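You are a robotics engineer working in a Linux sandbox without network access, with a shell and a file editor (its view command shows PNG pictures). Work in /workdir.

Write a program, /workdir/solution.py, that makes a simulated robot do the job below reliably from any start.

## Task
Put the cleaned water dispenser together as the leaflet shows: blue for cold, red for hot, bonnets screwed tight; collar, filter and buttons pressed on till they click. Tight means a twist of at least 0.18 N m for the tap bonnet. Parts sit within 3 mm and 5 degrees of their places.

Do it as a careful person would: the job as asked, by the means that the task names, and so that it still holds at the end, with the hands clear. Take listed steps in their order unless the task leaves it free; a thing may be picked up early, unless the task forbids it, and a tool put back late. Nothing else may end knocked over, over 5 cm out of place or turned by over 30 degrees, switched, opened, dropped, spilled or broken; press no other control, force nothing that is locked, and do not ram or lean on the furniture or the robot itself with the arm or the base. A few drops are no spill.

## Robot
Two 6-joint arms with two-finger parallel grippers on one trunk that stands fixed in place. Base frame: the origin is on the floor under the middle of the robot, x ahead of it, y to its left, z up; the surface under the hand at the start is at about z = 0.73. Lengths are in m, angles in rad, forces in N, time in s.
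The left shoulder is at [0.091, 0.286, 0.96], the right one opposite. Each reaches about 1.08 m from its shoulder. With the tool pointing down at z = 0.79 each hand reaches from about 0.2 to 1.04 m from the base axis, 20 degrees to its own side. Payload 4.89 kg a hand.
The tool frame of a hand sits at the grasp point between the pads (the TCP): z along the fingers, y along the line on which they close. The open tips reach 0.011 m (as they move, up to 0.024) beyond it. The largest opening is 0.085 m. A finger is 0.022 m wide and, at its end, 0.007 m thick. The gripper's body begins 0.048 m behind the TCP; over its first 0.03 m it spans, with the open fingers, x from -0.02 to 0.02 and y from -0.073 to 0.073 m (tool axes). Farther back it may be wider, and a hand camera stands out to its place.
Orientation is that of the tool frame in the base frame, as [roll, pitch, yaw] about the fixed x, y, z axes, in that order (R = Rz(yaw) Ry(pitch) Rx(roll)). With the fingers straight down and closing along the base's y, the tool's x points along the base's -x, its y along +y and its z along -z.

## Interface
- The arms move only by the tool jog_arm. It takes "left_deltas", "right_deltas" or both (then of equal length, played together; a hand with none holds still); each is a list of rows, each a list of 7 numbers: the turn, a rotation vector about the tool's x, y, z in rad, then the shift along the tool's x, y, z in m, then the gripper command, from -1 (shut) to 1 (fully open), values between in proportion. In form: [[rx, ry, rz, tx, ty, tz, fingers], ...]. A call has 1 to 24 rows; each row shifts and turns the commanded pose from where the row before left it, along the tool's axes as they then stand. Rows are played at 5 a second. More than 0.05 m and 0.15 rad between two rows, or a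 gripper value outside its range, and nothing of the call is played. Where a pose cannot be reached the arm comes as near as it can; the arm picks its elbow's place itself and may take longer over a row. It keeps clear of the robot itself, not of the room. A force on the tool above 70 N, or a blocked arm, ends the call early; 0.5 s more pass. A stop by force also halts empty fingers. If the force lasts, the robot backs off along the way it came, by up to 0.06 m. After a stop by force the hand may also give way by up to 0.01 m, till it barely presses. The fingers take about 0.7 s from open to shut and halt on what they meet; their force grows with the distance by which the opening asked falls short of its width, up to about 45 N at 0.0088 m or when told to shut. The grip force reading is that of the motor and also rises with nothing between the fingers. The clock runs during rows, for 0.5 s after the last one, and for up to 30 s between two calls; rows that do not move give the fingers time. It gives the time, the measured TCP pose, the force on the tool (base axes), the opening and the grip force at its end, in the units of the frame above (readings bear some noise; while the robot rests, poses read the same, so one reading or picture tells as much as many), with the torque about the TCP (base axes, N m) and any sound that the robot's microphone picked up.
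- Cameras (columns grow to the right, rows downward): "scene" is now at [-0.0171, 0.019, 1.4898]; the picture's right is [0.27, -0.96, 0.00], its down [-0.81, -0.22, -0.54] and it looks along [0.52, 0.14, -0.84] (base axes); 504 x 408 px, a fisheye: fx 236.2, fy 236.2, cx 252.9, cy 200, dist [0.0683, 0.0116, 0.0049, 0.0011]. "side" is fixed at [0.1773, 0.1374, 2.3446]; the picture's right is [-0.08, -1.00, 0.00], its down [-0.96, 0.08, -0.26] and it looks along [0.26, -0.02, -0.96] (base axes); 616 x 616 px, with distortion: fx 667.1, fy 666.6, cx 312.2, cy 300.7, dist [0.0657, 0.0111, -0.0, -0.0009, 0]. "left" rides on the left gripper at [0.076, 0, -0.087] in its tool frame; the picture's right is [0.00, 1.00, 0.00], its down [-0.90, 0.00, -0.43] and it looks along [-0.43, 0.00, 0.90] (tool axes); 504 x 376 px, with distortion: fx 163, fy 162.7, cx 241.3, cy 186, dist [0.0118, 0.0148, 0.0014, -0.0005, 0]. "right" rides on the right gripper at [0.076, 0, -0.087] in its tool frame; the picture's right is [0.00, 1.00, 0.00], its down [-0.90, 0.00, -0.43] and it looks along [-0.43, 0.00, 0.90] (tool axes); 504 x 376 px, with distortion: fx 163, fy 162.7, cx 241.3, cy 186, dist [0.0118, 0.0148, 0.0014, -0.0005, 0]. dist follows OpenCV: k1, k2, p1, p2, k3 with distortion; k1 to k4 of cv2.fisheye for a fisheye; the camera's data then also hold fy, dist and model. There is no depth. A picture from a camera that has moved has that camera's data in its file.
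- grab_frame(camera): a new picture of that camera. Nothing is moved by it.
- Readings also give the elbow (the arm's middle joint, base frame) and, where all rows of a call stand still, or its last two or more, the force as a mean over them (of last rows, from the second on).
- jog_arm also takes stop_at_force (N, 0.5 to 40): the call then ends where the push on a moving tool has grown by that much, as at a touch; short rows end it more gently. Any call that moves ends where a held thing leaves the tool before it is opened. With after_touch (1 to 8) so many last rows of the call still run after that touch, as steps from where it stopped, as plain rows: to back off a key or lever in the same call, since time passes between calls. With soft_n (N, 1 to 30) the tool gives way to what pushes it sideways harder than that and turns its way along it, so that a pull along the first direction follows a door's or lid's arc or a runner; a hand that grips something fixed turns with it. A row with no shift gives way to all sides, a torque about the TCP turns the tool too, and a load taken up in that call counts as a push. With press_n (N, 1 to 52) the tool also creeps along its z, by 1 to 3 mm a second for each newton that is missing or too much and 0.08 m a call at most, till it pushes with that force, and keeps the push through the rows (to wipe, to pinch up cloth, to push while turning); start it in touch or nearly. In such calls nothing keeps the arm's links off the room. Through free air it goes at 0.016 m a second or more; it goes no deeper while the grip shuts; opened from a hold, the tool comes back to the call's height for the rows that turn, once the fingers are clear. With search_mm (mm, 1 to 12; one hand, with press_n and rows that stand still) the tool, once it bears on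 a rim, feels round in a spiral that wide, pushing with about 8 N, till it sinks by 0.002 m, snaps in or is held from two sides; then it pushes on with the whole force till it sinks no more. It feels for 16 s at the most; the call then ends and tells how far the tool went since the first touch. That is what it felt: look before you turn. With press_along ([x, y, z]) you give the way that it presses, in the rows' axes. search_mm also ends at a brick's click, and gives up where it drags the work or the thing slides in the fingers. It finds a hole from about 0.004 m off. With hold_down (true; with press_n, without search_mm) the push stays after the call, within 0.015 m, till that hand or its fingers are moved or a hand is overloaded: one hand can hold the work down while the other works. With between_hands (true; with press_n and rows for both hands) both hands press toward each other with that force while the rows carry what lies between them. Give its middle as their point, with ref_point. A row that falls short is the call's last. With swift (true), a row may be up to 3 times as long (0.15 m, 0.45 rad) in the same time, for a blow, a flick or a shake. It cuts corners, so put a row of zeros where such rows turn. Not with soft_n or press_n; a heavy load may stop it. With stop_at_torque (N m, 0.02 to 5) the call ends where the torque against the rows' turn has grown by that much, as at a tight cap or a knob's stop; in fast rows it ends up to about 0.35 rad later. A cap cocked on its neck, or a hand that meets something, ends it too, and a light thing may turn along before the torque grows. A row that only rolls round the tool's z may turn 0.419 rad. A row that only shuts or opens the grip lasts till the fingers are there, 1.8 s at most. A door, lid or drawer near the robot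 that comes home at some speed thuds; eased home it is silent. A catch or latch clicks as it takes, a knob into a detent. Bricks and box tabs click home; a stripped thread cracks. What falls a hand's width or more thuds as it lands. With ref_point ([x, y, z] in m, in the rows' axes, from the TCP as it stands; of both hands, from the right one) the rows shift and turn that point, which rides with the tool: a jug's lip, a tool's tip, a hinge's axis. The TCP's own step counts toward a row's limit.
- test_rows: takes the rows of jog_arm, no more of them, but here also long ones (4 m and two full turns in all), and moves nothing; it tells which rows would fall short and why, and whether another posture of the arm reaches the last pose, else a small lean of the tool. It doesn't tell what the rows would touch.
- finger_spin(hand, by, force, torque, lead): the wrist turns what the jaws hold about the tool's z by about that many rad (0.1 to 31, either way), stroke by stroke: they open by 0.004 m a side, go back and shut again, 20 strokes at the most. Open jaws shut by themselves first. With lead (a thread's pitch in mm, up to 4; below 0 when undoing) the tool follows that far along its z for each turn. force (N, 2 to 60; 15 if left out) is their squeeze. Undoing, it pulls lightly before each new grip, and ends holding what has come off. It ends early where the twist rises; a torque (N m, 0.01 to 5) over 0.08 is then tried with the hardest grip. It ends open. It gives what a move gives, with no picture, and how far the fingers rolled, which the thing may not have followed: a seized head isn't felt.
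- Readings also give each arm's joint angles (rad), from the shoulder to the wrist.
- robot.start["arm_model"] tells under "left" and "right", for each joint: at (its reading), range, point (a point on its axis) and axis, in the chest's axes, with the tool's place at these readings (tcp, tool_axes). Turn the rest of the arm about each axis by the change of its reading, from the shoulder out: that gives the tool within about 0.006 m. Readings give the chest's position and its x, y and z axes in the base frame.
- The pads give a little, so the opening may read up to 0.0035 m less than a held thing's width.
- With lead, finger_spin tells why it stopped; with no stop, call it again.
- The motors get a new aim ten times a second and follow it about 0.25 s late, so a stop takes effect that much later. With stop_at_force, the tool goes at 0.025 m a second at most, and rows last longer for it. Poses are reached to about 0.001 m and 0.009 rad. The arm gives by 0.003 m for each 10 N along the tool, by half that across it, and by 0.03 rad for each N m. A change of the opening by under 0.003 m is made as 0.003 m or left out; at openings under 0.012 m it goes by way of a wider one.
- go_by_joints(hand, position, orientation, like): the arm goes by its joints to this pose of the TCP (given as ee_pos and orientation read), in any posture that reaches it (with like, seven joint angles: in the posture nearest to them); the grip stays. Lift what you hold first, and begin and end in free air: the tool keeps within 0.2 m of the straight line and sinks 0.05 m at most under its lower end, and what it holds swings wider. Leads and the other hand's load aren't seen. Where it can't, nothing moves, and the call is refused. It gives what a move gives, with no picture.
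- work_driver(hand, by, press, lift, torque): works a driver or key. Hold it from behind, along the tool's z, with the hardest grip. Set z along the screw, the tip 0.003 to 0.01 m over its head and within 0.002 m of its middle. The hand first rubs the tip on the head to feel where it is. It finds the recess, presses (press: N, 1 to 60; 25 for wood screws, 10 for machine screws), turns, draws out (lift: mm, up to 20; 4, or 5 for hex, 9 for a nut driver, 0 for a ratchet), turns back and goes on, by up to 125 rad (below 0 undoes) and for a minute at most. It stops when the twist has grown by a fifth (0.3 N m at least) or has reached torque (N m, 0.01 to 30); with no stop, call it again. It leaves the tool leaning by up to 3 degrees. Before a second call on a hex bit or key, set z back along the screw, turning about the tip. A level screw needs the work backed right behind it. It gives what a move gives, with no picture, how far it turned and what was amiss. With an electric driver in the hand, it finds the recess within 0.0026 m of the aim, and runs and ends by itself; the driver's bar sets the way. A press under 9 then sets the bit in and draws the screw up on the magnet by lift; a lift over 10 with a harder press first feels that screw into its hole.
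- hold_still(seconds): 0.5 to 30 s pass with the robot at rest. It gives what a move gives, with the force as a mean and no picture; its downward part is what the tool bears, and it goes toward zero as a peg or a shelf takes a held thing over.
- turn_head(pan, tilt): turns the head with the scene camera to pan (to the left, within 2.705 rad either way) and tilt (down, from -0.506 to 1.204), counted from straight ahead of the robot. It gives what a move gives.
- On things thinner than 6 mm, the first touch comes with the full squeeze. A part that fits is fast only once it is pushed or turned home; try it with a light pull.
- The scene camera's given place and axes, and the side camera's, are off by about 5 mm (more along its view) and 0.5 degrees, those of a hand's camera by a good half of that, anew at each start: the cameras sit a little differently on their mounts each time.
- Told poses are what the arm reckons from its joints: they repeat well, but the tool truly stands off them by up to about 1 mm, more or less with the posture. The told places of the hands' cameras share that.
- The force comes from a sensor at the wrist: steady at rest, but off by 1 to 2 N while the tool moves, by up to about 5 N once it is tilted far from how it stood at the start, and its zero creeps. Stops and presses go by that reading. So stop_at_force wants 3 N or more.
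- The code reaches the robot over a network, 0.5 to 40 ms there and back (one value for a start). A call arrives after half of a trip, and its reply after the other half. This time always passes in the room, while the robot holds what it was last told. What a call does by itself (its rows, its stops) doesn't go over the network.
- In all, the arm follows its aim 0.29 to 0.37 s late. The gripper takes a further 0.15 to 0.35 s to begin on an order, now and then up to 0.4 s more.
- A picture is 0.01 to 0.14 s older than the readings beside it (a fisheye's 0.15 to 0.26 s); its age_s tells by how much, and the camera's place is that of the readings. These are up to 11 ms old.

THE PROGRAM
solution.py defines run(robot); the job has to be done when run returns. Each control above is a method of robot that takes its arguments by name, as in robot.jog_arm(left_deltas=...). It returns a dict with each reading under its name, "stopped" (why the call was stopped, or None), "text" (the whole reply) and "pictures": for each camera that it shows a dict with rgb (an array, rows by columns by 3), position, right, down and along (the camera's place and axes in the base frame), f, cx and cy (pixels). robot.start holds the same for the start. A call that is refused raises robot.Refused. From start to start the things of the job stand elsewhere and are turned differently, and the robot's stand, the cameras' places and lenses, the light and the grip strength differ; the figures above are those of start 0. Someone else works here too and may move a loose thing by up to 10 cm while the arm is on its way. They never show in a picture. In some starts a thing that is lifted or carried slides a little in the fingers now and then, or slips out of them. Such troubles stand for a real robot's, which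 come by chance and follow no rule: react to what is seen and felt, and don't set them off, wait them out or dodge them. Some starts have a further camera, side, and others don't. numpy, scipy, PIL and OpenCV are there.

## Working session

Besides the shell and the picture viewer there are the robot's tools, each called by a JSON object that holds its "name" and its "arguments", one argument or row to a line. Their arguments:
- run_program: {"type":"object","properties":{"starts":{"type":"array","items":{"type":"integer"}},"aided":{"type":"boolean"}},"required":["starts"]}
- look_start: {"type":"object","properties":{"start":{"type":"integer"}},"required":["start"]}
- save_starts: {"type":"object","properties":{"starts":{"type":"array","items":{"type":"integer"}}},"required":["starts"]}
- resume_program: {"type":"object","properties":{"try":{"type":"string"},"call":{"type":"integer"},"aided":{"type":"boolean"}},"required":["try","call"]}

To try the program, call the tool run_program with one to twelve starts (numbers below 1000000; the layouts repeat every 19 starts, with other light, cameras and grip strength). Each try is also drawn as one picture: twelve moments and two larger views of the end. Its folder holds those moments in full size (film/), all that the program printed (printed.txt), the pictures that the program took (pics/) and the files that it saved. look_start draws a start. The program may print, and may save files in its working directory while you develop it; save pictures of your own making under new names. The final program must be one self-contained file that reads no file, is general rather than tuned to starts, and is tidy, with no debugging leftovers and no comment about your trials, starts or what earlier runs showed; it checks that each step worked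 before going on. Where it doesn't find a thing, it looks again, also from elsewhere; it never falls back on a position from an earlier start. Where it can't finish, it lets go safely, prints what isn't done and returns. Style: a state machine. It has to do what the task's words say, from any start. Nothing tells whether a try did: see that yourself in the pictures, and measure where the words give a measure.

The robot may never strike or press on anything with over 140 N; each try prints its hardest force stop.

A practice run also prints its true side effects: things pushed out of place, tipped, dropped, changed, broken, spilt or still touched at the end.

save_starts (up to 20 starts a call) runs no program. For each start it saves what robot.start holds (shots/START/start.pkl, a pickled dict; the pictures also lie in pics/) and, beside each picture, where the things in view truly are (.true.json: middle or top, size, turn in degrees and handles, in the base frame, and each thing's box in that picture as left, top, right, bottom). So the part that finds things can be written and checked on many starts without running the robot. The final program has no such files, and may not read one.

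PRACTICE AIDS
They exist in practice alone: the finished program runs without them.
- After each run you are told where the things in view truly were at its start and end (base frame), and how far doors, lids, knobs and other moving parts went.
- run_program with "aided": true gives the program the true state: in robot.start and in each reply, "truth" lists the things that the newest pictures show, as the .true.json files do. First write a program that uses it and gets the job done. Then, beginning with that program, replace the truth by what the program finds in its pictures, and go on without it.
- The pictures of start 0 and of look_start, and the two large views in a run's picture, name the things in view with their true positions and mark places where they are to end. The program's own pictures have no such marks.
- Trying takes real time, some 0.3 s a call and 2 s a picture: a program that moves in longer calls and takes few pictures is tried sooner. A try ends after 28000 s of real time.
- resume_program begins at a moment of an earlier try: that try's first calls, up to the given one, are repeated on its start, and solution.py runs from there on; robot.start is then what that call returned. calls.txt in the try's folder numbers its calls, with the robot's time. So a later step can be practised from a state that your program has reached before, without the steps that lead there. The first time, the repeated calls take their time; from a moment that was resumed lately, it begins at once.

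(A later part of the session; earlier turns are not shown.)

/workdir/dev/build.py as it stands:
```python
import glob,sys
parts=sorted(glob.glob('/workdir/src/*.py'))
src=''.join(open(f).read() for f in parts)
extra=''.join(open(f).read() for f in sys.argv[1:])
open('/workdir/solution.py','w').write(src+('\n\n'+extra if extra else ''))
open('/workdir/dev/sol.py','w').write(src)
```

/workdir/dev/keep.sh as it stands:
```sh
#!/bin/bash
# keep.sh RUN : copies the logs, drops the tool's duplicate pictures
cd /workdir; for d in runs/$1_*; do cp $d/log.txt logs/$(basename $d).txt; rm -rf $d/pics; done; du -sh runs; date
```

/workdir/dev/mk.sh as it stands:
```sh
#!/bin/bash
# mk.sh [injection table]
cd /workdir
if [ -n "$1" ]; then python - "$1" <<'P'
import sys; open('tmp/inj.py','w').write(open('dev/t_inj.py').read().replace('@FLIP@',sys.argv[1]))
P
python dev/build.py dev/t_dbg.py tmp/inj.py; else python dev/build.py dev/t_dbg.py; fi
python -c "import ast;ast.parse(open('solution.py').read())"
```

{"name": "run_program", "arguments": {
  "starts": [199,200,201,202,203,204,205,206,207,208,209,210]
}}

```text
start 199: the program ran to its end; ended at 1884 s after 802 calls; force stops 0; side effects: none; picture: runs/039_start199/film.png
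truly, at the start (base frame, m): tank baffle middle [0.612, 0.352, 0.756], turned -122.0 degrees; tap valve middle [0.55, -0.278, 0.759], turned -152.0 degrees; tap spring middle [0.482, 0.49, 0.742], turned 16.0 degrees; tap valve middle [0.412, 0.52, 0.759], turned -43.0 degrees; tap spring middle [0.634, 0.244, 0.742], turned -126.0 degrees; drip pan middle [0.413, 0.329, 0.742], turned -80.0 degrees; drip grille middle [0.418, -0.162, 0.741], turned -90.0 degrees; bottle collar middle [0.673, -0.214, 0.758], turned -172.0 degrees; air filter middle [0.693, -0.08, 0.743], turned -175.0 degrees; tap bonnet middle [0.589, -0.072, 0.74], turned -175.0 degrees; tap button middle [0.511, 0.262, 0.738], turned -79.0 degrees; tap bonnet middle [0.479, -0.09, 0.74], turned 9.0 degrees; tap button middle [0.485, -0.18, 0.738], turned 176.0 degrees; desk water dispenser middle [0.57, 0.1, 0.837], turned -90.0 degrees; leaflet middle [0.832, 0.481, 0.863], turned -94.0 degrees
truly, at the end (base frame, m): tank baffle middle [0.615, 0.099, 0.886], turned -120.0 degrees; tap valve middle [0.467, 0.134, 0.891], turned -151.0 degrees; tap spring middle [0.468, 0.134, 0.888], turned 0.0 degrees; tap valve middle [0.467, 0.065, 0.891], turned -57.0 degrees; tap spring middle [0.467, 0.065, 0.888], turned -28.0 degrees; drip pan middle [0.468, 0.099, 0.746], turned 90.0 degrees; drip grille middle [0.469, 0.098, 0.76], turned 90.0 degrees; bottle collar middle [0.615, 0.099, 0.945], turned -170.0 degrees; air filter middle [0.542, 0.027, 0.948], turned 152.0 degrees; tap bonnet middle [0.468, 0.065, 0.895], turned 145.0 degrees; tap button middle [0.467, 0.134, 0.919], turned -26.0 degrees; tap bonnet middle [0.468, 0.135, 0.895], turned 26.0 degrees; tap button middle [0.467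, 0.065, 0.919], turned 177.0 degrees
collar: it stops 5 mm too high
The dispenser is put together.

start 200: the program ran to its end; ended at 1438 s after 669 calls; force stops 0; side effects: none; picture: runs/039_start200/film.png
truly, at the start (base frame, m): tank baffle middle [0.594, 0.197, 0.756], turned -67.0 degrees; tap valve middle [0.805, -0.178, 0.759], turned -30.0 degrees; tap spring middle [0.32, 0.311, 0.742], turned 68.0 degrees; tap valve middle [0.545, 0.104, 0.759], turned 106.0 degrees; tap spring middle [0.735, 0.051, 0.742], turned 155.0 degrees; drip pan middle [0.444, 0.164, 0.742], turned 128.0 degrees; drip grille middle [0.408, -0.258, 0.741], turned 94.0 degrees; bottle collar middle [0.619, -0.439, 0.758], turned 19.0 degrees; air filter middle [0.639, -0.207, 0.743], turned -34.0 degrees; tap bonnet middle [0.604, -0.282, 0.74], turned 2.0 degrees; tap button middle [0.398, 0.344, 0.738], turned -150.0 degrees; tap bonnet middle [0.456, -0.408, 0.74], turned -52.0 degrees; tap button middle [0.327, -0.131, 0.738], turned 21.0 degrees; desk water dispenser middle [0.52, -0.05, 0.837], turned -90.0 degrees; leaflet middle [0.838, 0.338, 0.863], turned -81.0 degrees
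truly, at the end (base frame, m): tank baffle middle [0.563, -0.049, 0.886], turned -63.0 degrees; tap valve middle [0.417, -0.013, 0.891], turned -10.0 degrees; tap spring middle [0.417, -0.083, 0.888], turned 76.0 degrees; tap valve middle [0.416, -0.083, 0.891], turned 161.0 degrees; tap spring middle [0.416, -0.012, 0.888], turned 175.0 degrees; drip pan middle [0.417, -0.047, 0.746], turned 90.0 degrees; drip grille middle [0.418, -0.046, 0.76], turned -90.0 degrees; bottle collar middle [0.564, -0.049, 0.945], turned 20.0 degrees; air filter middle [0.491, -0.12, 0.948], turned -91.0 degrees; tap bonnet middle [0.417, -0.013, 0.895], turned 28.0 degrees; tap button middle [0.417, -0.013, 0.919], turned -150.0 degrees; tap bonnet middle [0.416, -0.083, 0.895], turned -39.0 degrees; tap button middle [0.416, -0.083, 0.919], turned 33.0 degrees
drip pan: it slipped out of the fingers
The dispenser is put together.

start 201: the program ran to its end; ended at 1399 s after 635 calls; force stops 0; side effects: none; picture: runs/039_start201/film.png
truly, at the start (base frame, m): tank baffle middle [0.796, 0.451, 0.756], turned 16.0 degrees; tap valve middle [0.499, 0.194, 0.759], turned 97.0 degrees; tap spring middle [0.74, 0.223, 0.742], turned 147.0 degrees; tap valve middle [0.49, -0.058, 0.759], turned 106.0 degrees; tap spring middle [0.849, 0.039, 0.742], turned 65.0 degrees; drip pan middle [0.585, 0.477, 0.742], turned -33.0 degrees; drip grille middle [0.522, -0.245, 0.741], turned -109.0 degrees; bottle collar middle [0.821, -0.195, 0.758], turned 111.0 degrees; air filter middle [0.944, 0.025, 0.743], turned 46.0 degrees; tap bonnet middle [0.665, -0.316, 0.74], turned 174.0 degrees; tap button middle [0.883, 0.142, 0.738], turned 74.0 degrees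; tap bonnet middle [0.586, -0.066, 0.74], turned -146.0 degrees; tap button middle [0.505, -0.124, 0.738], turned -137.0 degrees; desk water dispenser middle [0.67, 0.1, 0.837], turned -90.0 degrees
truly, at the end (base frame, m): tank baffle middle [0.716, 0.101, 0.886], turned 16.0 degrees; tap valve middle [0.568, 0.134, 0.891], turned 87.0 degrees; tap spring middle [0.569, 0.134, 0.888], turned -122.0 degrees; tap valve middle [0.57, 0.064, 0.891], turned 108.0 degrees; drip pan middle [0.57, 0.1, 0.746], turned 91.0 degrees; drip grille middle [0.571, 0.1, 0.76], turned -89.0 degrees; bottle collar middle [0.716, 0.101, 0.945], turned 112.0 degrees; air filter middle [0.645, 0.028, 0.948], turned 149.0 degrees; tap bonnet middle [0.569, 0.134, 0.895], turned -177.0 degrees; tap button middle [0.568, 0.134, 0.919], turned 3.0 degrees; tap bonnet middle [0.57, 0.064, 0.895], turned -143.0 degrees; tap button middle [0.57, 0.064, 0.919], turned -128.0 degrees
The dispenser is put together.

start 202: the program ran to its end; ended at 1943 s after 907 calls; force stops 0; side effects: none; picture: runs/039_start202/film.png
truly, at the start (base frame, m): tank baffle middle [0.705, 0.339, 0.756], turned 141.0 degrees; tap valve middle [0.649, -0.221, 0.759], turned 47.0 degrees; tap spring middle [0.484, 0.235, 0.742], turned -178.0 degrees; tap valve middle [0.622, 0.109, 0.759], turned -34.0 degrees; tap spring middle [0.67, 0.165, 0.742], turned -41.0 degrees; drip pan middle [0.766, 0.145, 0.742], turned 127.0 degrees; drip grille middle [0.639, -0.335, 0.741], turned 91.0 degrees; bottle collar middle [0.822, -0.473, 0.758], turned -78.0 degrees; air filter middle [0.511, -0.301, 0.743], turned -106.0 degrees; tap bonnet middle [0.539, -0.225, 0.74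], turned 84.0 degrees; tap button middle [0.578, 0.154, 0.738], turned 128.0 degrees; tap bonnet middle [0.749, -0.197, 0.74], turned -45.0 degrees; tap button middle [0.494, 0.089, 0.738], turned -47.0 degrees; desk water dispenser middle [0.67, -0.05, 0.837], turned -90.0 degrees
truly, at the end (base frame, m): tank baffle middle [0.716, -0.051, 0.886], turned 139.0 degrees; tap valve middle [0.568, -0.02, 0.891], turned 24.0 degrees; tap spring middle [0.569, -0.089, 0.888], turned 177.0 degrees; tap valve middle [0.57, -0.089, 0.891], turned -8.0 degrees; tap spring middle [0.569, -0.02, 0.888], turned -47.0 degrees; drip pan middle [0.564, -0.053, 0.746], turned -89.0 degrees; drip grille middle [0.565, -0.054, 0.76], turned 91.0 degrees; bottle collar middle [0.716, -0.051, 0.945], turned -76.0 degrees; air filter middle [0.645, -0.125, 0.948], turned -105.0 degrees; tap bonnet middle [0.568, -0.019, 0.895], turned 97.0 degrees; tap button middle [0.568, -0.02, 0.919], turned 124.0 degrees; tap bonnet middle [0.569, -0.089, 0.895], turned -94.0 degrees; tap button middle [0.57, -0.089, 0.919], turned -43.0 degrees
cold bonnet: it stops 23 mm too high
cold bonnet: the part is no longer where it was
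drip pan: it does not find the rail
The dispenser is put together.

start 203: the program ran to its end; ended at 2000 s after 942 calls; force stops 0; side effects: none; picture: runs/039_start203/film.png
truly, at the start (base frame, m): tank baffle middle [0.81, -0.297, 0.756], turned -29.0 degrees; tap valve middle [0.719, 0.245, 0.759], turned -164.0 degrees; tap spring middle [0.925, -0.299, 0.742], turned 134.0 degrees; tap valve middle [0.581, 0.006, 0.759], turned 135.0 degrees; tap spring middle [0.713, -0.294, 0.742], turned -79.0 degrees; drip pan middle [0.807, -0.155, 0.742], turned 157.0 degrees; drip grille middle [0.845, 0.388, 0.741], turned 97.0 degrees; bottle collar middle [0.623, 0.368, 0.758], turned 57.0 degrees; air filter middle [0.602, 0.134, 0.743], turned -136.0 degrees; tap bonnet middle [0.92, 0.253, 0.74], turned -110.0 degrees; tap button middle [0.921, -0.221, 0.738], turned 129.0 degrees; tap bonnet middle [0.965, 0.086, 0.74], turned 57.0 degrees; tap button middle [0.797, 0.267, 0.738], turned 159.0 degrees; leaflet middle [0.488, -0.239, 0.863], turned 89.0 degrees; desk water dispenser middle [0.78, 0.05, 0.837], turned 90.0 degrees
truly, at the end (base frame, m): tank baffle middle [0.733, 0.05, 0.886], turned 136.0 degrees; tap valve middle [0.881, 0.017, 0.891], turned 124.0 degrees; tap spring middle [0.88, 0.087, 0.888], turned 104.0 degrees; tap spring middle [0.881, 0.018, 0.888], turned 101.0 degrees; drip pan middle [0.88, 0.052, 0.746], turned -89.0 degrees; drip grille middle [0.881, 0.051, 0.76], turned 91.0 degrees; bottle collar middle [0.734, 0.051, 0.945], turned -110.0 degrees; air filter middle [0.805, 0.123, 0.948], turned 20.0 degrees; tap bonnet middle [0.881, 0.017, 0.895], turned -121.0 degrees; tap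 button middle [0.881, 0.017, 0.919], turned 30.0 degrees; tap bonnet middle [0.881, 0.087, 0.895], turned -26.0 degrees; tap button middle [0.881, 0.086, 0.919], turned -1.0 degrees
filter: it stops 4 mm too high
cold valve: it slipped out of the fingers
The dispenser is put together.

start 204: the program ran to its end; ended at 1218 s after 570 calls; force stops 0; side effects: none; picture: runs/039_start204/film.png
truly, at the start (base frame, m): tank baffle middle [0.767, 0.301, 0.756], turned 164.0 degrees; tap valve middle [0.546, 0.076, 0.759], turned -28.0 degrees; tap spring middle [0.857, 0.268, 0.742], turned 135.0 degrees; tap valve middle [0.551, -0.182, 0.759], turned -17.0 degrees; tap spring middle [0.708, 0.185, 0.742], turned -13.0 degrees; drip pan middle [0.579, 0.225, 0.742], turned 105.0 degrees; drip grille middle [0.653, -0.297, 0.741], turned 118.0 degrees; bottle collar middle [0.912, -0.392, 0.758], turned 6.0 degrees; air filter middle [0.798, -0.143, 0.743], turned 88.0 degrees; tap bonnet middle [0.907, -0.135, 0.74], turned 66.0 degrees; tap button middle [0.769, 0.402, 0.738], turned 0.0 degrees; tap bonnet middle [0.671, -0.182, 0.74], turned 144.0 degrees; tap button middle [0.533, -0.022, 0.738], turned 104.0 degrees; desk water dispenser middle [0.72, 0.0, 0.837], turned -90.0 degrees
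truly, at the end (base frame, m): tank baffle middle [0.767, 0.0, 0.886], turned 162.0 degrees; tap valve middle [0.619, 0.035, 0.891], turned -51.0 degrees; tap spring middle [0.62, -0.035, 0.888], turned 159.0 degrees; tap valve middle [0.619, -0.035, 0.891], turned -16.0 degrees; drip pan middle [0.621, -0.001, 0.746], turned -90.0 degrees; drip grille middle [0.62, 0.0, 0.76], turned 90.0 degrees; bottle collar middle [0.767, 0.0, 0.945], turned 8.0 degrees; air filter middle [0.695, -0.072, 0.948], turned 18.0 degrees; tap bonnet middle [0.62, -0.035, 0.895], turned 71.0 degrees; tap button middle [0.619, 0.035, 0.919], turned -3.0 degrees; tap bonnet middle [0.62, 0.035, 0.895], turned 127.0 degrees; tap button middle [0.619, -0.035, 0.919], turned 66.0 degrees
The dispenser is put together.

start 205: the program ran to its end; ended at 1273 s after 580 calls; force stops 0; side effects: none; picture: runs/039_start205/film.png
truly, at the start (base frame, m): tank baffle middle [0.686, 0.397, 0.756], turned 117.0 degrees; tap valve middle [0.503, -0.234, 0.759], turned 54.0 degrees; tap spring middle [0.613, 0.21, 0.742], turned 92.0 degrees; tap valve middle [0.668, 0.25, 0.759], turned 58.0 degrees; tap spring middle [0.546, 0.157, 0.742], turned -61.0 degrees; drip pan middle [0.477, 0.324, 0.742], turned 110.0 degrees; drip grille middle [0.446, -0.341, 0.741], turned 91.0 degrees; bottle collar middle [0.792, -0.202, 0.758], turned -97.0 degrees; air filter middle [0.443, -0.13, 0.743], turned 154.0 degrees; tap bonnet middle [0.594, -0.317, 0.74], turned -4.0 degrees; tap button middle [0.738, 0.13, 0.738], turned 105.0 degrees; tap bonnet middle [0.446, -0.183, 0.74], turned 75.0 degrees; tap button middle [0.68, -0.345, 0.738], turned 13.0 degrees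; desk water dispenser middle [0.62, 0.0, 0.837], turned -90.0 degrees
truly, at the end (base frame, m): tank baffle middle [0.668, 0.0, 0.886], turned 117.0 degrees; tap valve middle [0.519, 0.035, 0.891], turned 53.0 degrees; tap spring middle [0.52, 0.035, 0.888], turned 84.0 degrees; tap valve middle [0.519, -0.035, 0.891], turned 59.0 degrees; tap spring middle [0.52, -0.035, 0.888], turned -46.0 degrees; drip pan middle [0.52, 0.0, 0.746], turned 90.0 degrees; drip grille middle [0.521, -0.002, 0.76], turned -90.0 degrees; bottle collar middle [0.667, 0.0, 0.945], turned -97.0 degrees; air filter middle [0.595, -0.072, 0.948], turned -148.0 degrees; tap bonnet middle [0.52, 0.035, 0.895], turned -9.0 degrees; tap button middle [0.519, 0.035, 0.919], turned -3.0 degrees; tap bonnet middle [0.52, -0.035, 0.895], turned 90.0 degrees; tap button middle [0.519, -0.035, 0.919], turned 12.0 degrees
The dispenser is put together.

start 206: the program ran to its end; ended at 1290 s after 585 calls; force stops 0; side effects: none; picture: runs/039_start206/film.png
truly, at the start (base frame, m): tank baffle middle [0.66, 0.366, 0.756], turned 99.0 degrees; tap valve middle [0.44, 0.174, 0.759], turned 96.0 degrees; tap spring middle [0.633, 0.197, 0.742], turned 101.0 degrees; tap valve middle [0.487, -0.087, 0.759], turned -87.0 degrees; tap spring middle [0.346, 0.046, 0.742], turned 120.0 degrees; drip pan middle [0.48, 0.323, 0.742], turned 89.0 degrees; drip grille middle [0.361, -0.257, 0.741], turned -75.0 degrees; bottle collar middle [0.641, -0.148, 0.758], turned -48.0 degrees; air filter middle [0.507, -0.128, 0.743], turned -81.0 degrees; tap bonnet middle [0.491, -0.285, 0.74], turned 36.0 degrees; tap button middle [0.486, 0.434, 0.738], turned -112.0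 degrees; tap bonnet middle [0.334, -0.068, 0.74], turned 156.0 degrees; tap button middle [0.432, -0.087, 0.738], turned -11.0 degrees; desk water dispenser middle [0.52, 0.05, 0.837], turned -90.0 degrees
truly, at the end (base frame, m): tank baffle middle [0.566, 0.05, 0.886], turned 65.0 degrees; tap valve middle [0.419, 0.086, 0.891], turned 50.0 degrees; tap spring middle [0.42, 0.017, 0.888], turned 154.0 degrees; tap valve middle [0.419, 0.016, 0.891], turned -168.0 degrees; tap spring middle [0.419, 0.086, 0.888], turned -155.0 degrees; drip pan middle [0.42, 0.05, 0.746], turned -90.0 degrees; drip grille middle [0.419, 0.051, 0.76], turned -90.0 degrees; bottle collar middle [0.566, 0.05, 0.945], turned -51.0 degrees; air filter middle [0.494, -0.021, 0.948], turned -48.0 degrees; tap bonnet middle [0.419, 0.016, 0.895], turned 46.0 degrees; tap button middle [0.419, 0.086, 0.919], turned 170.0 degrees; tap bonnet middle [0.419, 0.086, 0.895], turned 175.0 degrees; tap button middle [0.419, 0.016, 0.919], turned -12.0 degrees
The dispenser is put together.

start 207: the program ran to its end; ended at 950 s after 550 calls; force stops 0; side effects: none; picture: runs/039_start207/film.png
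truly, at the start (base frame, m): tank baffle middle [0.672, 0.421, 0.756], turned 130.0 degrees; tap valve middle [0.738, -0.101, 0.759], turned -105.0 degrees; tap spring middle [0.639, 0.243, 0.742], turned 42.0 degrees; tap valve middle [0.58, 0.151, 0.759], turned -125.0 degrees; tap spring middle [0.731, 0.229, 0.742], turned -53.0 degrees; drip pan middle [0.457, 0.224, 0.742], turned -118.0 degrees; drip grille middle [0.528, -0.397, 0.741], turned -179.0 degrees; bottle collar middle [0.704, -0.359, 0.758], turned -97.0 degrees; air filter middle [0.456, -0.321, 0.743], turned -91.0 degrees; tap bonnet middle [0.459, -0.188, 0.74], turned -82.0 degrees; tap button middle [0.764, 0.083, 0.738], turned 165.0 degrees; tap bonnet middle [0.382, -0.172, 0.74], turned 169.0 degrees; tap button middle [0.411, -0.374, 0.738], turned 33.0 degrees; desk water dispenser middle [0.57, 0.0, 0.837], turned -90.0 degrees
truly, at the end (base frame, m): tank baffle middle [0.618, 0.0, 0.886], turned 131.0 degrees; tap valve middle [0.75, -0.041, 0.737], turned 144.0 degrees; tap spring middle [0.639, 0.243, 0.742], turned 42.0 degrees; tap valve middle [0.58, 0.151, 0.759], turned -125.0 degrees; tap spring middle [0.731, 0.229, 0.742], turned -53.0 degrees; drip pan middle [0.457, 0.224, 0.742], turned -118.0 degrees; drip grille middle [0.528, -0.397, 0.741], turned -179.0 degrees; bottle collar middle [0.617, 0.0, 0.945], turned -92.0 degrees; air filter middle [0.545, -0.072, 0.948], turned -86.0 degrees; tap bonnet middle [0.459, -0.188, 0.74], turned -82.0 degrees; tap button middle [0.764, 0.083, 0.738], turned 165.0 degrees; tap bonnet middle [0.382, -0.172, 0.74], turned 169.0 degrees; tap button middle [0.411, -0.374, 0.738], turned 33.0 degrees
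cold valve: it slipped out of the fingers
cold valve: no way to take the part
cold valve: no way to take the part
cold valve: no way to take the part
cold valve: no way to take the part
cold valve: no way to take the part
cold valve: no way to take the part
cold valve: no way to take the part
cold valve: no way to take the part
Not done: cold valve, hot valve, cold spring, hot spring, cold bonnet, hot bonnet, cold button, hot button, drip pan, grille

start 208: the program ran to its end; ended at 1514 s after 728 calls; force stops 0; side effects: none; picture: runs/039_start208/film.png
truly, at the start (base frame, m): tank baffle middle [0.79, 0.225, 0.756], turned 97.0 degrees; tap valve middle [0.859, 0.058, 0.759], turned -34.0 degrees; tap spring middle [0.517, 0.093, 0.742], turned -92.0 degrees; tap valve middle [0.686, 0.202, 0.759], turned 145.0 degrees; tap spring middle [0.589, 0.184, 0.742], turned -7.0 degrees; drip pan middle [0.508, 0.327, 0.742], turned -87.0 degrees; drip grille middle [0.549, -0.324, 0.741], turned 105.0 degrees; bottle collar middle [0.767, -0.408, 0.758], turned 75.0 degrees; air filter middle [0.881, -0.101, 0.743], turned -88.0 degrees; tap bonnet middle [0.689, -0.265, 0.74], turned 161.0 degrees; tap button middle [0.689, 0.262, 0.738], turned -166.0 degrees; tap bonnet middle [0.641, -0.379, 0.74], turned 91.0 degrees; tap button middle [0.62, -0.196, 0.738], turned -89.0 degrees; desk water dispenser middle [0.67, -0.05, 0.837], turned -90.0 degrees
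truly, at the end (base frame, m): tank baffle middle [0.715, -0.051, 0.886], turned 101.0 degrees; tap valve middle [0.567, -0.017, 0.891], turned -10.0 degrees; tap spring middle [0.568, -0.086, 0.888], turned -86.0 degrees; tap valve middle [0.567, -0.086, 0.891], turned 147.0 degrees; tap spring middle [0.567, -0.018, 0.888], turned 2.0 degrees; drip pan middle [0.568, -0.052, 0.746], turned -90.0 degrees; drip grille middle [0.567, -0.053, 0.76], turned -90.0 degrees; bottle collar middle [0.714, -0.051, 0.945], turned 70.0 degrees; air filter middle [0.643, -0.123, 0.948], turned -10.0 degrees; tap bonnet middle [0.567, -0.016, 0.895], turned 168.0 degrees; tap button middle [0.567, -0.017, 0.919], turned -165.0 degrees; tap bonnet middle [0.568, -0.086, 0.895], turned 108.0 degrees; tap button middle [0.567, -0.086, 0.919], turned -105.0 degrees
drip pan: it slipped out of the fingers
grille: it slipped out of the fingers
The dispenser is put together.

start 209: the program ran to its end; ended at 1397 s after 626 calls; force stops 0; side effects: none; picture: runs/039_start209/film.png
truly, at the start (base frame, m): tank baffle middle [0.589, 0.503, 0.756], turned -92.0 degrees; tap valve middle [0.462, -0.051, 0.759], turned -124.0 degrees; tap spring middle [0.688, 0.382, 0.742], turned 71.0 degrees; tap valve middle [0.48, 0.249, 0.759], turned 142.0 degrees; tap spring middle [0.615, 0.375, 0.742], turned 70.0 degrees; drip pan middle [0.427, 0.364, 0.742], turned -94.0 degrees; drip grille middle [0.54, -0.372, 0.741], turned 39.0 degrees; bottle collar middle [0.637, -0.22, 0.758], turned -178.0 degrees; air filter middle [0.676, -0.083, 0.743], turned -122.0 degrees; tap bonnet middle [0.784, -0.002, 0.74], turned 23.0 degrees; tap button middle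 [0.673, 0.274, 0.738], turned 87.0 degrees; tap bonnet middle [0.561, -0.059, 0.74], turned -161.0 degrees; tap button middle [0.47, -0.174, 0.738], turned -146.0 degrees; desk water dispenser middle [0.57, 0.1, 0.837], turned -90.0 degrees
truly, at the end (base frame, m): tank baffle middle [0.618, 0.099, 0.886], turned -91.0 degrees; tap valve middle [0.469, 0.134, 0.891], turned -120.0 degrees; tap spring middle [0.47, 0.134, 0.888], turned 74.0 degrees; tap valve middle [0.47, 0.063, 0.891], turned 143.0 degrees; tap spring middle [0.47, 0.064, 0.888], turned 71.0 degrees; drip pan middle [0.471, 0.098, 0.746], turned 90.0 degrees; drip grille middle [0.47, 0.097, 0.76], turned 90.0 degrees; bottle collar middle [0.617, 0.1, 0.945], turned -179.0 degrees; air filter middle [0.545, 0.027, 0.948], turned -156.0 degrees; tap bonnet middle [0.47, 0.134, 0.895], turned -4.0 degrees; tap button middle [0.469, 0.134, 0.919], turned 124.0 degrees; tap bonnet middle [0.47, 0.064, 0.895], turned 156.0 degrees; tap button middle [0.47, 0.063, 0.919], turned -143.0 degrees
The dispenser is put together.

start 210: the program ran to its end; ended at 1526 s after 703 calls; force stops 0; side effects: none; picture: runs/039_start210/film.png
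truly, at the start (base frame, m): tank baffle middle [0.64, 0.402, 0.756], turned -85.0 degrees; tap valve middle [0.716, -0.095, 0.759], turned -179.0 degrees; tap spring middle [0.456, 0.172, 0.742], turned 43.0 degrees; tap valve middle [0.695, 0.291, 0.759], turned 50.0 degrees; tap spring middle [0.503, 0.309, 0.742], turned -146.0 degrees; drip pan middle [0.441, 0.432, 0.742], turned 77.0 degrees; drip grille middle [0.518, -0.363, 0.741], turned 90.0 degrees; bottle collar middle [0.725, -0.255, 0.758], turned -42.0 degrees; air filter middle [0.395, -0.225, 0.743], turned -59.0 degrees; tap bonnet middle [0.587, -0.225, 0.74], turned 149.0 degrees; tap button middle [0.39, 0.201, 0.738], turned -162.0 degrees; tap bonnet middle [0.448, -0.117, 0.74], turned -106.0 degrees; tap button middle [0.698, 0.205, 0.738], turned 22.0 degrees; desk water dispenser middle [0.57, 0.05, 0.837], turned -90.0 degrees
truly, at the end (base frame, m): tank baffle middle [0.605, 0.047, 0.886], turned -87.0 degrees; tap valve middle [0.458, 0.085, 0.891], turned -161.0 degrees; tap spring middle [0.456, 0.016, 0.888], turned 41.0 degrees; tap valve middle [0.456, 0.015, 0.891], turned -151.0 degrees; tap spring middle [0.457, 0.085, 0.888], turned -146.0 degrees; drip pan middle [0.457, 0.051, 0.746], turned -92.0 degrees; drip grille middle [0.457, 0.05, 0.76], turned 88.0 degrees; bottle collar middle [0.604, 0.048, 0.945], turned -42.0 degrees; air filter middle [0.531, -0.023, 0.948], turned -59.0 degrees; tap bonnet middle [0.458, 0.085, 0.895], turned 172.0 degrees; tap button middle [0.458, 0.085, 0.919], turned -162.0 degrees; tap bonnet middle [0.457, 0.015, 0.895], turned -89.0 degrees; tap button middle [0.456, 0.015, 0.919], turned 79.0 degrees
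hot bonnet: it stops 32 mm too high
The dispenser is put together.
```

```bash
cd /workdir; cat dev/pl.py; ls runs/039_start202 runs/039_start202/pics | head -20; ls runs/039_start202/pics | wc -l; head -5 runs/039_start202/calls.txt | cut -c1-300; du -sh runs
```

```text
import cv2,numpy as np,glob,json,re,sys
def files(run): return sorted(glob.glob(f'/workdir/runs/{run}/pics/*.png'),key=lambda f:int(re.findall(r'/(\d+)_',f)[-1]))
def listing(run,a=0,b=10**6,zmax=9):
    t={}
    calls=[l.split() for l in open(f'/workdir/runs/{run}/calls.txt') if 'grab_frame' in l]
    fs=[f for f in files(run) if not f.split('/')[-1].startswith('000_')]
    for i,(f,c) in enumerate(zip(fs,calls)):
        p=json.load(open(f[:-3]+'json'))['position']
        if a<=i<b and p[2]<zmax: print(i,f.split('/')[-1][:-4],'call',c[0],c[1],[round(x,2) for x in p],end=' | ')
def sheet(run,keys,crop=None,z=1,cols=3):
    ims=[]
    for k in keys:
        f=glob.glob(f'/workdir/runs/{run}/pics/{k:03d}_*.png')[0]; im=cv2.imread(f)
        if crop: im=im[crop[1]:crop[3],crop[0]:crop[2]]
        im=cv2.resize(im,None,fx=z,fy=z,interpolation=cv2.INTER_CUBIC); cv2.putText(im,f.split('/')[-1][:-4],(5,20),0,.6,(0,255,255),2); ims.append(im)
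    while len(ims)%cols: ims.append(0*ims[0])
    cv2.imwrite('/workdir/tmp/a.png',np.vstack([np.hstack(ims[i:i+cols]) for i in range(0,len(ims),cols)]))
runs/039_start202:
calls.txt
film
film.png
pics
printed.txt
solution.py

runs/039_start202/pics:
000_left.json
000_left.png
000_right.json
000_right.png
000_scene.json
000_scene.png
000_side.json
000_side.png
006_left.json
006_left.png
010_left.json
240
1 0.2 s test_rows
2 5.0 s jog_arm
3 5.1 s test_rows
4 9.3 s jog_arm
5 9.3 s grab_frame
819M	runs
```

View /workdir/runs/039_start207/film.png

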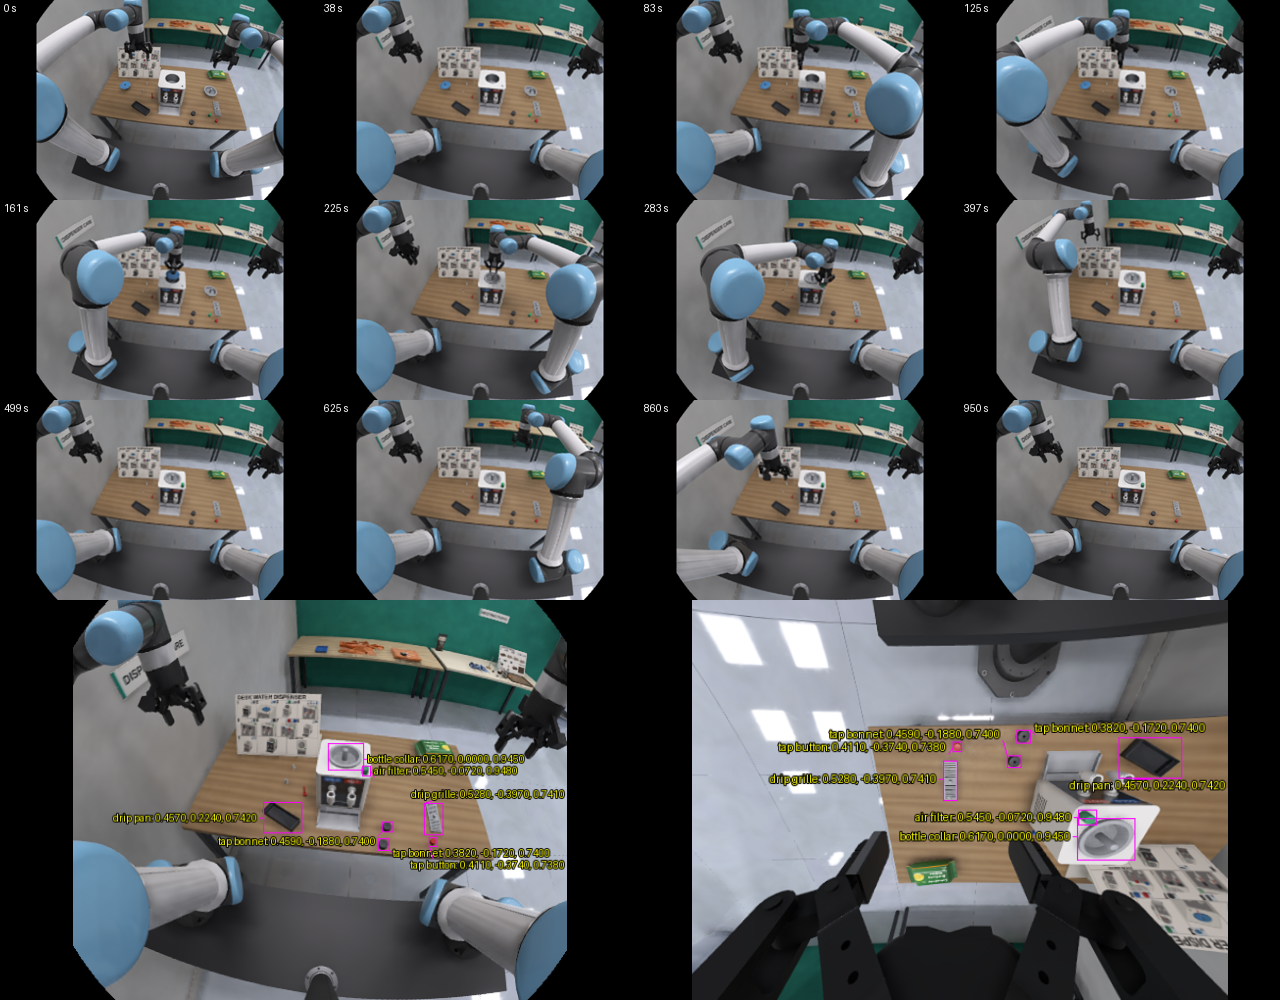

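```bash
cd /workdir && for s in 200 201 204 205 206 208 209; do rm -rf runs/039_start$s/pics runs/039_start$s/film; done; rm -rf runs/02[0-4]_*/film runs/026_*/film runs/027_*/film runs/029_*/film runs/030_*/film; du -sh runs; sh dev/mk.sh; grep -c DEBUG solution.py
```

```text
558M	runs
29
```

{"name": "run_program", "arguments": {
  "starts": [199,202,203,207,210],
  "aided": true
}}

```text
start 199: the program ran to its end; ended at 1676 s after 809 calls; force stops 0; side effects: none; picture: runs/040_start199/film.png
truly, at the start (base frame, m): tank baffle middle [0.612, 0.352, 0.756], turned -122.0 degrees; tap valve middle [0.55, -0.278, 0.759], turned -152.0 degrees; tap spring middle [0.482, 0.49, 0.742], turned 16.0 degrees; tap valve middle [0.412, 0.52, 0.759], turned -43.0 degrees; tap spring middle [0.634, 0.244, 0.742], turned -126.0 degrees; drip pan middle [0.413, 0.329, 0.742], turned -80.0 degrees; drip grille middle [0.418, -0.162, 0.741], turned -90.0 degrees; bottle collar middle [0.673, -0.214, 0.758], turned -172.0 degrees; air filter middle [0.693, -0.08, 0.743], turned -175.0 degrees; tap bonnet middle [0.589, -0.072, 0.74], turned -175.0 degrees; tap button middle [0.511, 0.262, 0.738], turned -79.0 degrees; tap bonnet middle [0.479, -0.09, 0.74], turned 9.0 degrees; tap button middle [0.485, -0.18, 0.738], turned 176.0 degrees; desk water dispenser middle [0.57, 0.1, 0.837], turned -90.0 degrees; leaflet middle [0.832, 0.481, 0.863], turned -94.0 degrees
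truly, at the end (base frame, m): tank baffle middle [0.596, 0.096, 0.886], turned -117.0 degrees; tap valve middle [0.449, 0.132, 0.891], turned -154.0 degrees; tap spring middle [0.449, 0.131, 0.888], turned 7.0 degrees; tap valve middle [0.448, 0.062, 0.891], turned -60.0 degrees; tap spring middle [0.447, 0.061, 0.888], turned -8.0 degrees; drip pan middle [0.45, 0.095, 0.746], turned 90.0 degrees; drip grille middle [0.449, 0.094, 0.76], turned 90.0 degrees; bottle collar middle [0.596, 0.096, 0.945], turned -170.0 degrees; air filter middle [0.524, 0.024, 0.948], turned 152.0 degrees; tap bonnet middle [0.449, 0.061, 0.895], turned 146.0 degrees; tap button middle [0.449, 0.132, 0.919], turned -47.0 degrees; tap bonnet middle [0.449, 0.131, 0.895], turned -38.0 degrees; tap button middle [0.448, 0.062, 0.919], turned 174.0 degrees
cold bonnet: the part is no longer where it was
hot bonnet: it stops 36 mm too high
The dispenser is put together.

start 202: the program ran to its end; ended at 1508 s after 778 calls; force stops 0; side effects: none; picture: runs/040_start202/film.png
truly, at the start (base frame, m): tank baffle middle [0.705, 0.339, 0.756], turned 141.0 degrees; tap valve middle [0.649, -0.221, 0.759], turned 47.0 degrees; tap spring middle [0.484, 0.235, 0.742], turned -178.0 degrees; tap valve middle [0.622, 0.109, 0.759], turned -34.0 degrees; tap spring middle [0.67, 0.165, 0.742], turned -41.0 degrees; drip pan middle [0.766, 0.145, 0.742], turned 127.0 degrees; drip grille middle [0.639, -0.335, 0.741], turned 91.0 degrees; bottle collar middle [0.822, -0.473, 0.758], turned -78.0 degrees; air filter middle [0.511, -0.301, 0.743], turned -106.0 degrees; tap bonnet middle [0.539, -0.225, 0.74], turned 84.0 degrees; tap button middle [0.578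, 0.154, 0.738], turned 128.0 degrees; tap bonnet middle [0.749, -0.197, 0.74], turned -45.0 degrees; tap button middle [0.494, 0.089, 0.738], turned -47.0 degrees; desk water dispenser middle [0.67, -0.05, 0.837], turned -90.0 degrees
truly, at the end (base frame, m): tank baffle middle [0.717, -0.049, 0.886], turned 140.0 degrees; tap valve middle [0.569, -0.015, 0.891], turned 11.0 degrees; tap spring middle [0.569, -0.085, 0.888], turned -179.0 degrees; tap valve middle [0.57, -0.085, 0.891], turned -4.0 degrees; tap spring middle [0.569, -0.015, 0.888], turned -70.0 degrees; drip pan middle [0.571, -0.05, 0.746], turned -90.0 degrees; drip grille middle [0.57, -0.05, 0.76], turned 90.0 degrees; bottle collar middle [0.717, -0.05, 0.945], turned -74.0 degrees; air filter middle [0.645, -0.122, 0.948], turned -115.0 degrees; tap bonnet middle [0.57, -0.015, 0.895], turned 89.0 degrees; tap button middle [0.569, -0.015, 0.919], turned 127.0 degrees; tap bonnet middle [0.57, -0.085, 0.895], turned -86.0 degrees; tap button middle [0.57, -0.085, 0.919], turned -45.0 degrees
collar: it slipped out of the fingers
grille: it slipped out of the fingers
The dispenser is put together.

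start 203: the program ran to its end; ended at 2206 s after 1224 calls; force stops 0; side effects: none; picture: runs/040_start203/film.png
truly, at the start (base frame, m): tank baffle middle [0.81, -0.297, 0.756], turned -29.0 degrees; tap valve middle [0.719, 0.245, 0.759], turned -164.0 degrees; tap spring middle [0.925, -0.299, 0.742], turned 134.0 degrees; tap valve middle [0.581, 0.006, 0.759], turned 135.0 degrees; tap spring middle [0.713, -0.294, 0.742], turned -79.0 degrees; drip pan middle [0.807, -0.155, 0.742], turned 157.0 degrees; drip grille middle [0.845, 0.388, 0.741], turned 97.0 degrees; bottle collar middle [0.623, 0.368, 0.758], turned 57.0 degrees; air filter middle [0.602, 0.134, 0.743], turned -136.0 degrees; tap bonnet middle [0.92, 0.253, 0.74], turned -110.0 degrees; tap button middle [0.921, -0.221, 0.738], turned 129.0 degrees; tap bonnet middle [0.965, 0.086, 0.74], turned 57.0 degrees; tap button middle [0.797, 0.267, 0.738], turned 159.0 degrees; leaflet middle [0.488, -0.239, 0.863], turned 89.0 degrees; desk water dispenser middle [0.78, 0.05, 0.837], turned 90.0 degrees
truly, at the end (base frame, m): tank baffle middle [0.734, 0.051, 0.886], turned 126.0 degrees; tap valve middle [0.88, 0.015, 0.891], turned 43.0 degrees; tap spring middle [0.88, 0.086, 0.888], turned 101.0 degrees; tap spring middle [0.88, 0.016, 0.888], turned 90.0 degrees; drip pan middle [0.807, -0.155, 0.742], turned 157.0 degrees; drip grille middle [0.845, 0.388, 0.741], turned 97.0 degrees; bottle collar middle [0.733, 0.05, 0.945], turned -104.0 degrees; air filter middle [0.805, 0.122, 0.948], turned 83.0 degrees; tap bonnet middle [0.88, 0.015, 0.895], turned -112.0 degrees; tap button middle [0.88, 0.015, 0.919], turned 62.0 degrees; tap bonnet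 middle [0.88, 0.085, 0.895], turned -33.0 degrees; tap button middle [0.703, 0.153, 0.742], turned 180.0 degrees; leaflet middle [0.488, -0.239, 0.863], turned 89.0 degrees
hot valve: it slipped out of the fingers
hot valve: it slipped out of the fingers
cold button: the part is no longer where it was
hot button: it slipped out of the fingers
hot button: it slipped out of the fingers
hot button: no way to take the part
hot button: no way to take the part
hot button: no way to take the part
hot button: no way to take the part
hot button: no way to take the part
hot button: no way to take the part
hot button: no way to take the part
Not done: hot button, drip pan, grille

start 207: the program ran to its end; ended at 1720 s after 839 calls; force stops 0; side effects: none; picture: runs/040_start207/film.png
truly, at the start (base frame, m): tank baffle middle [0.672, 0.421, 0.756], turned 130.0 degrees; tap valve middle [0.738, -0.101, 0.759], turned -105.0 degrees; tap spring middle [0.639, 0.243, 0.742], turned 42.0 degrees; tap valve middle [0.58, 0.151, 0.759], turned -125.0 degrees; tap spring middle [0.731, 0.229, 0.742], turned -53.0 degrees; drip pan middle [0.457, 0.224, 0.742], turned -118.0 degrees; drip grille middle [0.528, -0.397, 0.741], turned -179.0 degrees; bottle collar middle [0.704, -0.359, 0.758], turned -97.0 degrees; air filter middle [0.456, -0.321, 0.743], turned -91.0 degrees; tap bonnet middle [0.459, -0.188, 0.74], turned -82.0 degrees; tap button middle [0.764, 0.083, 0.738], turned 165.0 degrees; tap bonnet middle [0.382, -0.172, 0.74], turned 169.0 degrees; tap button middle [0.411, -0.374, 0.738], turned 33.0 degrees; desk water dispenser middle [0.57, 0.0, 0.837], turned -90.0 degrees
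truly, at the end (base frame, m): tank baffle middle [0.613, -0.001, 0.886], turned 130.0 degrees; tap valve middle [0.466, 0.038, 0.891], turned 120.0 degrees; tap spring middle [0.465, 0.037, 0.888], turned 32.0 degrees; tap valve middle [0.465, -0.033, 0.891], turned -72.0 degrees; tap spring middle [0.464, -0.033, 0.888], turned -59.0 degrees; drip pan middle [0.467, 0.001, 0.746], turned 89.0 degrees; drip grille middle [0.466, 0.001, 0.76], turned 89.0 degrees; bottle collar middle [0.613, -0.001, 0.945], turned -100.0 degrees; air filter middle [0.54, -0.071, 0.948], turned -96.0 degrees; tap bonnet middle [0.465, -0.033, 0.895], turned -73.0 degrees; tap button middle [0.466, 0.038, 0.919], turned 96.0 degrees; tap bonnet middle [0.467, 0.037, 0.895], turned -177.0 degrees; tap button middle [0.465, -0.033, 0.919], turned 32.0 degrees
hot button: it stops 6 mm too high
drip pan: it slipped out of the fingers
The dispenser is put together.

start 210: the program ran to its end; ended at 1500 s after 776 calls; force stops 0; side effects: none; picture: runs/040_start210/film.png
truly, at the start (base frame, m): tank baffle middle [0.64, 0.402, 0.756], turned -85.0 degrees; tap valve middle [0.716, -0.095, 0.759], turned -179.0 degrees; tap spring middle [0.456, 0.172, 0.742], turned 43.0 degrees; tap valve middle [0.695, 0.291, 0.759], turned 50.0 degrees; tap spring middle [0.503, 0.309, 0.742], turned -146.0 degrees; drip pan middle [0.441, 0.432, 0.742], turned 77.0 degrees; drip grille middle [0.518, -0.363, 0.741], turned 90.0 degrees; bottle collar middle [0.725, -0.255, 0.758], turned -42.0 degrees; air filter middle [0.395, -0.225, 0.743], turned -59.0 degrees; tap bonnet middle [0.587, -0.225, 0.74], turned 149.0 degrees; tap button middle [0.39, 0.201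, 0.738], turned -162.0 degrees; tap bonnet middle [0.448, -0.117, 0.74], turned -106.0 degrees; tap button middle [0.698, 0.205, 0.738], turned 22.0 degrees; desk water dispenser middle [0.57, 0.05, 0.837], turned -90.0 degrees
truly, at the end (base frame, m): tank baffle middle [0.617, 0.049, 0.886], turned -86.0 degrees; tap valve middle [0.468, 0.083, 0.891], turned -164.0 degrees; tap spring middle [0.471, 0.013, 0.888], turned 10.0 degrees; tap valve middle [0.47, 0.014, 0.891], turned 166.0 degrees; tap spring middle [0.469, 0.083, 0.888], turned -140.0 degrees; drip pan middle [0.47, 0.048, 0.746], turned -89.0 degrees; drip grille middle [0.471, 0.046, 0.76], turned 91.0 degrees; bottle collar middle [0.617, 0.05, 0.945], turned -39.0 degrees; air filter middle [0.545, -0.023, 0.948], turned -54.0 degrees; tap bonnet middle [0.469, 0.083, 0.895], turned 162.0 degrees; tap button middle [0.468, 0.083, 0.919], turned -165.0 degrees; tap bonnet middle [0.47, 0.013, 0.895], turned -95.0 degrees; tap button middle [0.47, 0.014, 0.919], turned -111.0 degrees
drip pan: it slipped out of the fingers
drip pan: it does not find the rail
The dispenser is put together.
```

```bash
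cd /workdir && sh dev/keep.sh 040; for s in 199; do grep -v "stroke" logs/040_start$s.txt | grep -n -A48 "^cold bonnet t" | cut -c1-220 | head -120; done
```

```text
647M	runs
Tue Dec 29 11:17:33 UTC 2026
75:cold bonnet t 470 cpu 28 right cost 1.6 lean 0 0 
76-   follow [0. 0. 0.] 27 0.0 err [62.8 18.4 -0.2] 
77-cold bonnet: the part is no longer where it was
78-   in inspect call 166 pic 70 at t 472 D [136.6 189.9  66.4] w 0.0504 ['heard: snap']
79-   dispenser [0.4 0.5 0. ] -0.02 1657 0.87
80-SEARCHED t 538 views 12 parts 6 D err [1.  0.2 0. ] ['gri 0.90', 'pan 0.88', 'but 0.83', 'bon 0.74', 'bon 0.73', 'but 0.71'] {'left': array([ 1.1,  2.4, -3.1, -6.6, -5.5, -2.4]), 'right': array([-2.7,  3.5,  0.8, -4. 
81:cold bonnet t 558 cpu 35 right cost 1.6 lean 0 0 
82-   follow [-0.3  0.6  0. ] 27 0.89 err [ 1.8  0.4 -0. ] 
83-   socket 0.89 0.06
84-   follow [0.1 0.3 0. ] 30 0.83 err [ 1.6  0.7 -0. ] 
85-   held true-believed (tool) [-1.6 -0.3  0. ] tilt 0 true off seat (D) 
86-   dispenser [-0.1  0.3  0. ] -0.0 184 0.85
87-   aligned true-believed (tool) [-1.6  0.6 -5.4] tilt 0 true off seat (D) [ 0. -1.]
88-   down 0.7 [-0.6 -0.7  1. ]
89-   DONE [ 0.  -0.   0.5] tilt 0 []
90-   dispenser [-0.2 -0.5  0. ] -0.12 125 0.82
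91-   seated 16 0.96
92-hot bonnet t 786 cpu 38 right cost 1.7 lean 0 0 
93-   follow [0.  0.7 0. ] 28 1.0 err [1.8 1.3 0. ] 
94-   socket 0.88 0.06
95-   follow [0.2 0.1 0. ] 34 0.85 err [ 1.5  1.3 -0. ] 
96-   held true-believed (tool) [-1.5 -0.7  0. ] tilt 0 true off seat (D) 
97-   dispenser [0.4 0.3 0. ] 0.03 93 0.67
98-   aligned true-believed (tool) [-1.2 -0.2  9.1] tilt 0 true off seat (D) [-1. -0.]
99-   down 9.2 [0.5 0.3 1.1]
100-   search None
101-   down 9.2 [0.4 0.4 0.6]
102-   aside [-2.5  0. ]
103-   down 39.5 [0.1 0.6 2.3]
104-   search None
105-   down 39.7 [-0.5  0.9  2.3]
106-   aside [2.5 0. ]
107-   down 19.6 [-0.4  0.4  1.6]
108-   search None
109-   down 18.9 [0.5 2.3 2.8]
110-   aside [0. 2.]
111-   down 38.9 [-0.1  0.5  1.6]
112-   search None
113-   down 38.3 [-0.4  1.   1.6]
114-   aside [ 0. -2.]
115-   down 38.3 [-0.2  0.7  1.9]
116-   search None
117-   down 37.0 [-0.3  0.1  0.1]
118-   aside [-4.5  0. ]
119-   down 37.2 [-0.3  0.6  1.6]
120-   search stopped in row 5 (right hand): it sank and bears again, or is held from two sides; the commanded pose is now the measured one
121-   down 23.8 [-0.5  0.7  2.1]
122-   search None
123-   down 23.7 [-1.3  1.2  2.3]
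124-   aside [4.5 0. ]
125-   down 37.3 [-0.5  0.7  1.6]
126-   search None
127-   down 35.5 [-0.1  0.5  0.9]
128-hot bonnet: it stops 36 mm too high
129-   in insert call 322 pic 94 at t 994 D [138.4  32.6 221.7] w 0.0347 ['heard: snap']
```

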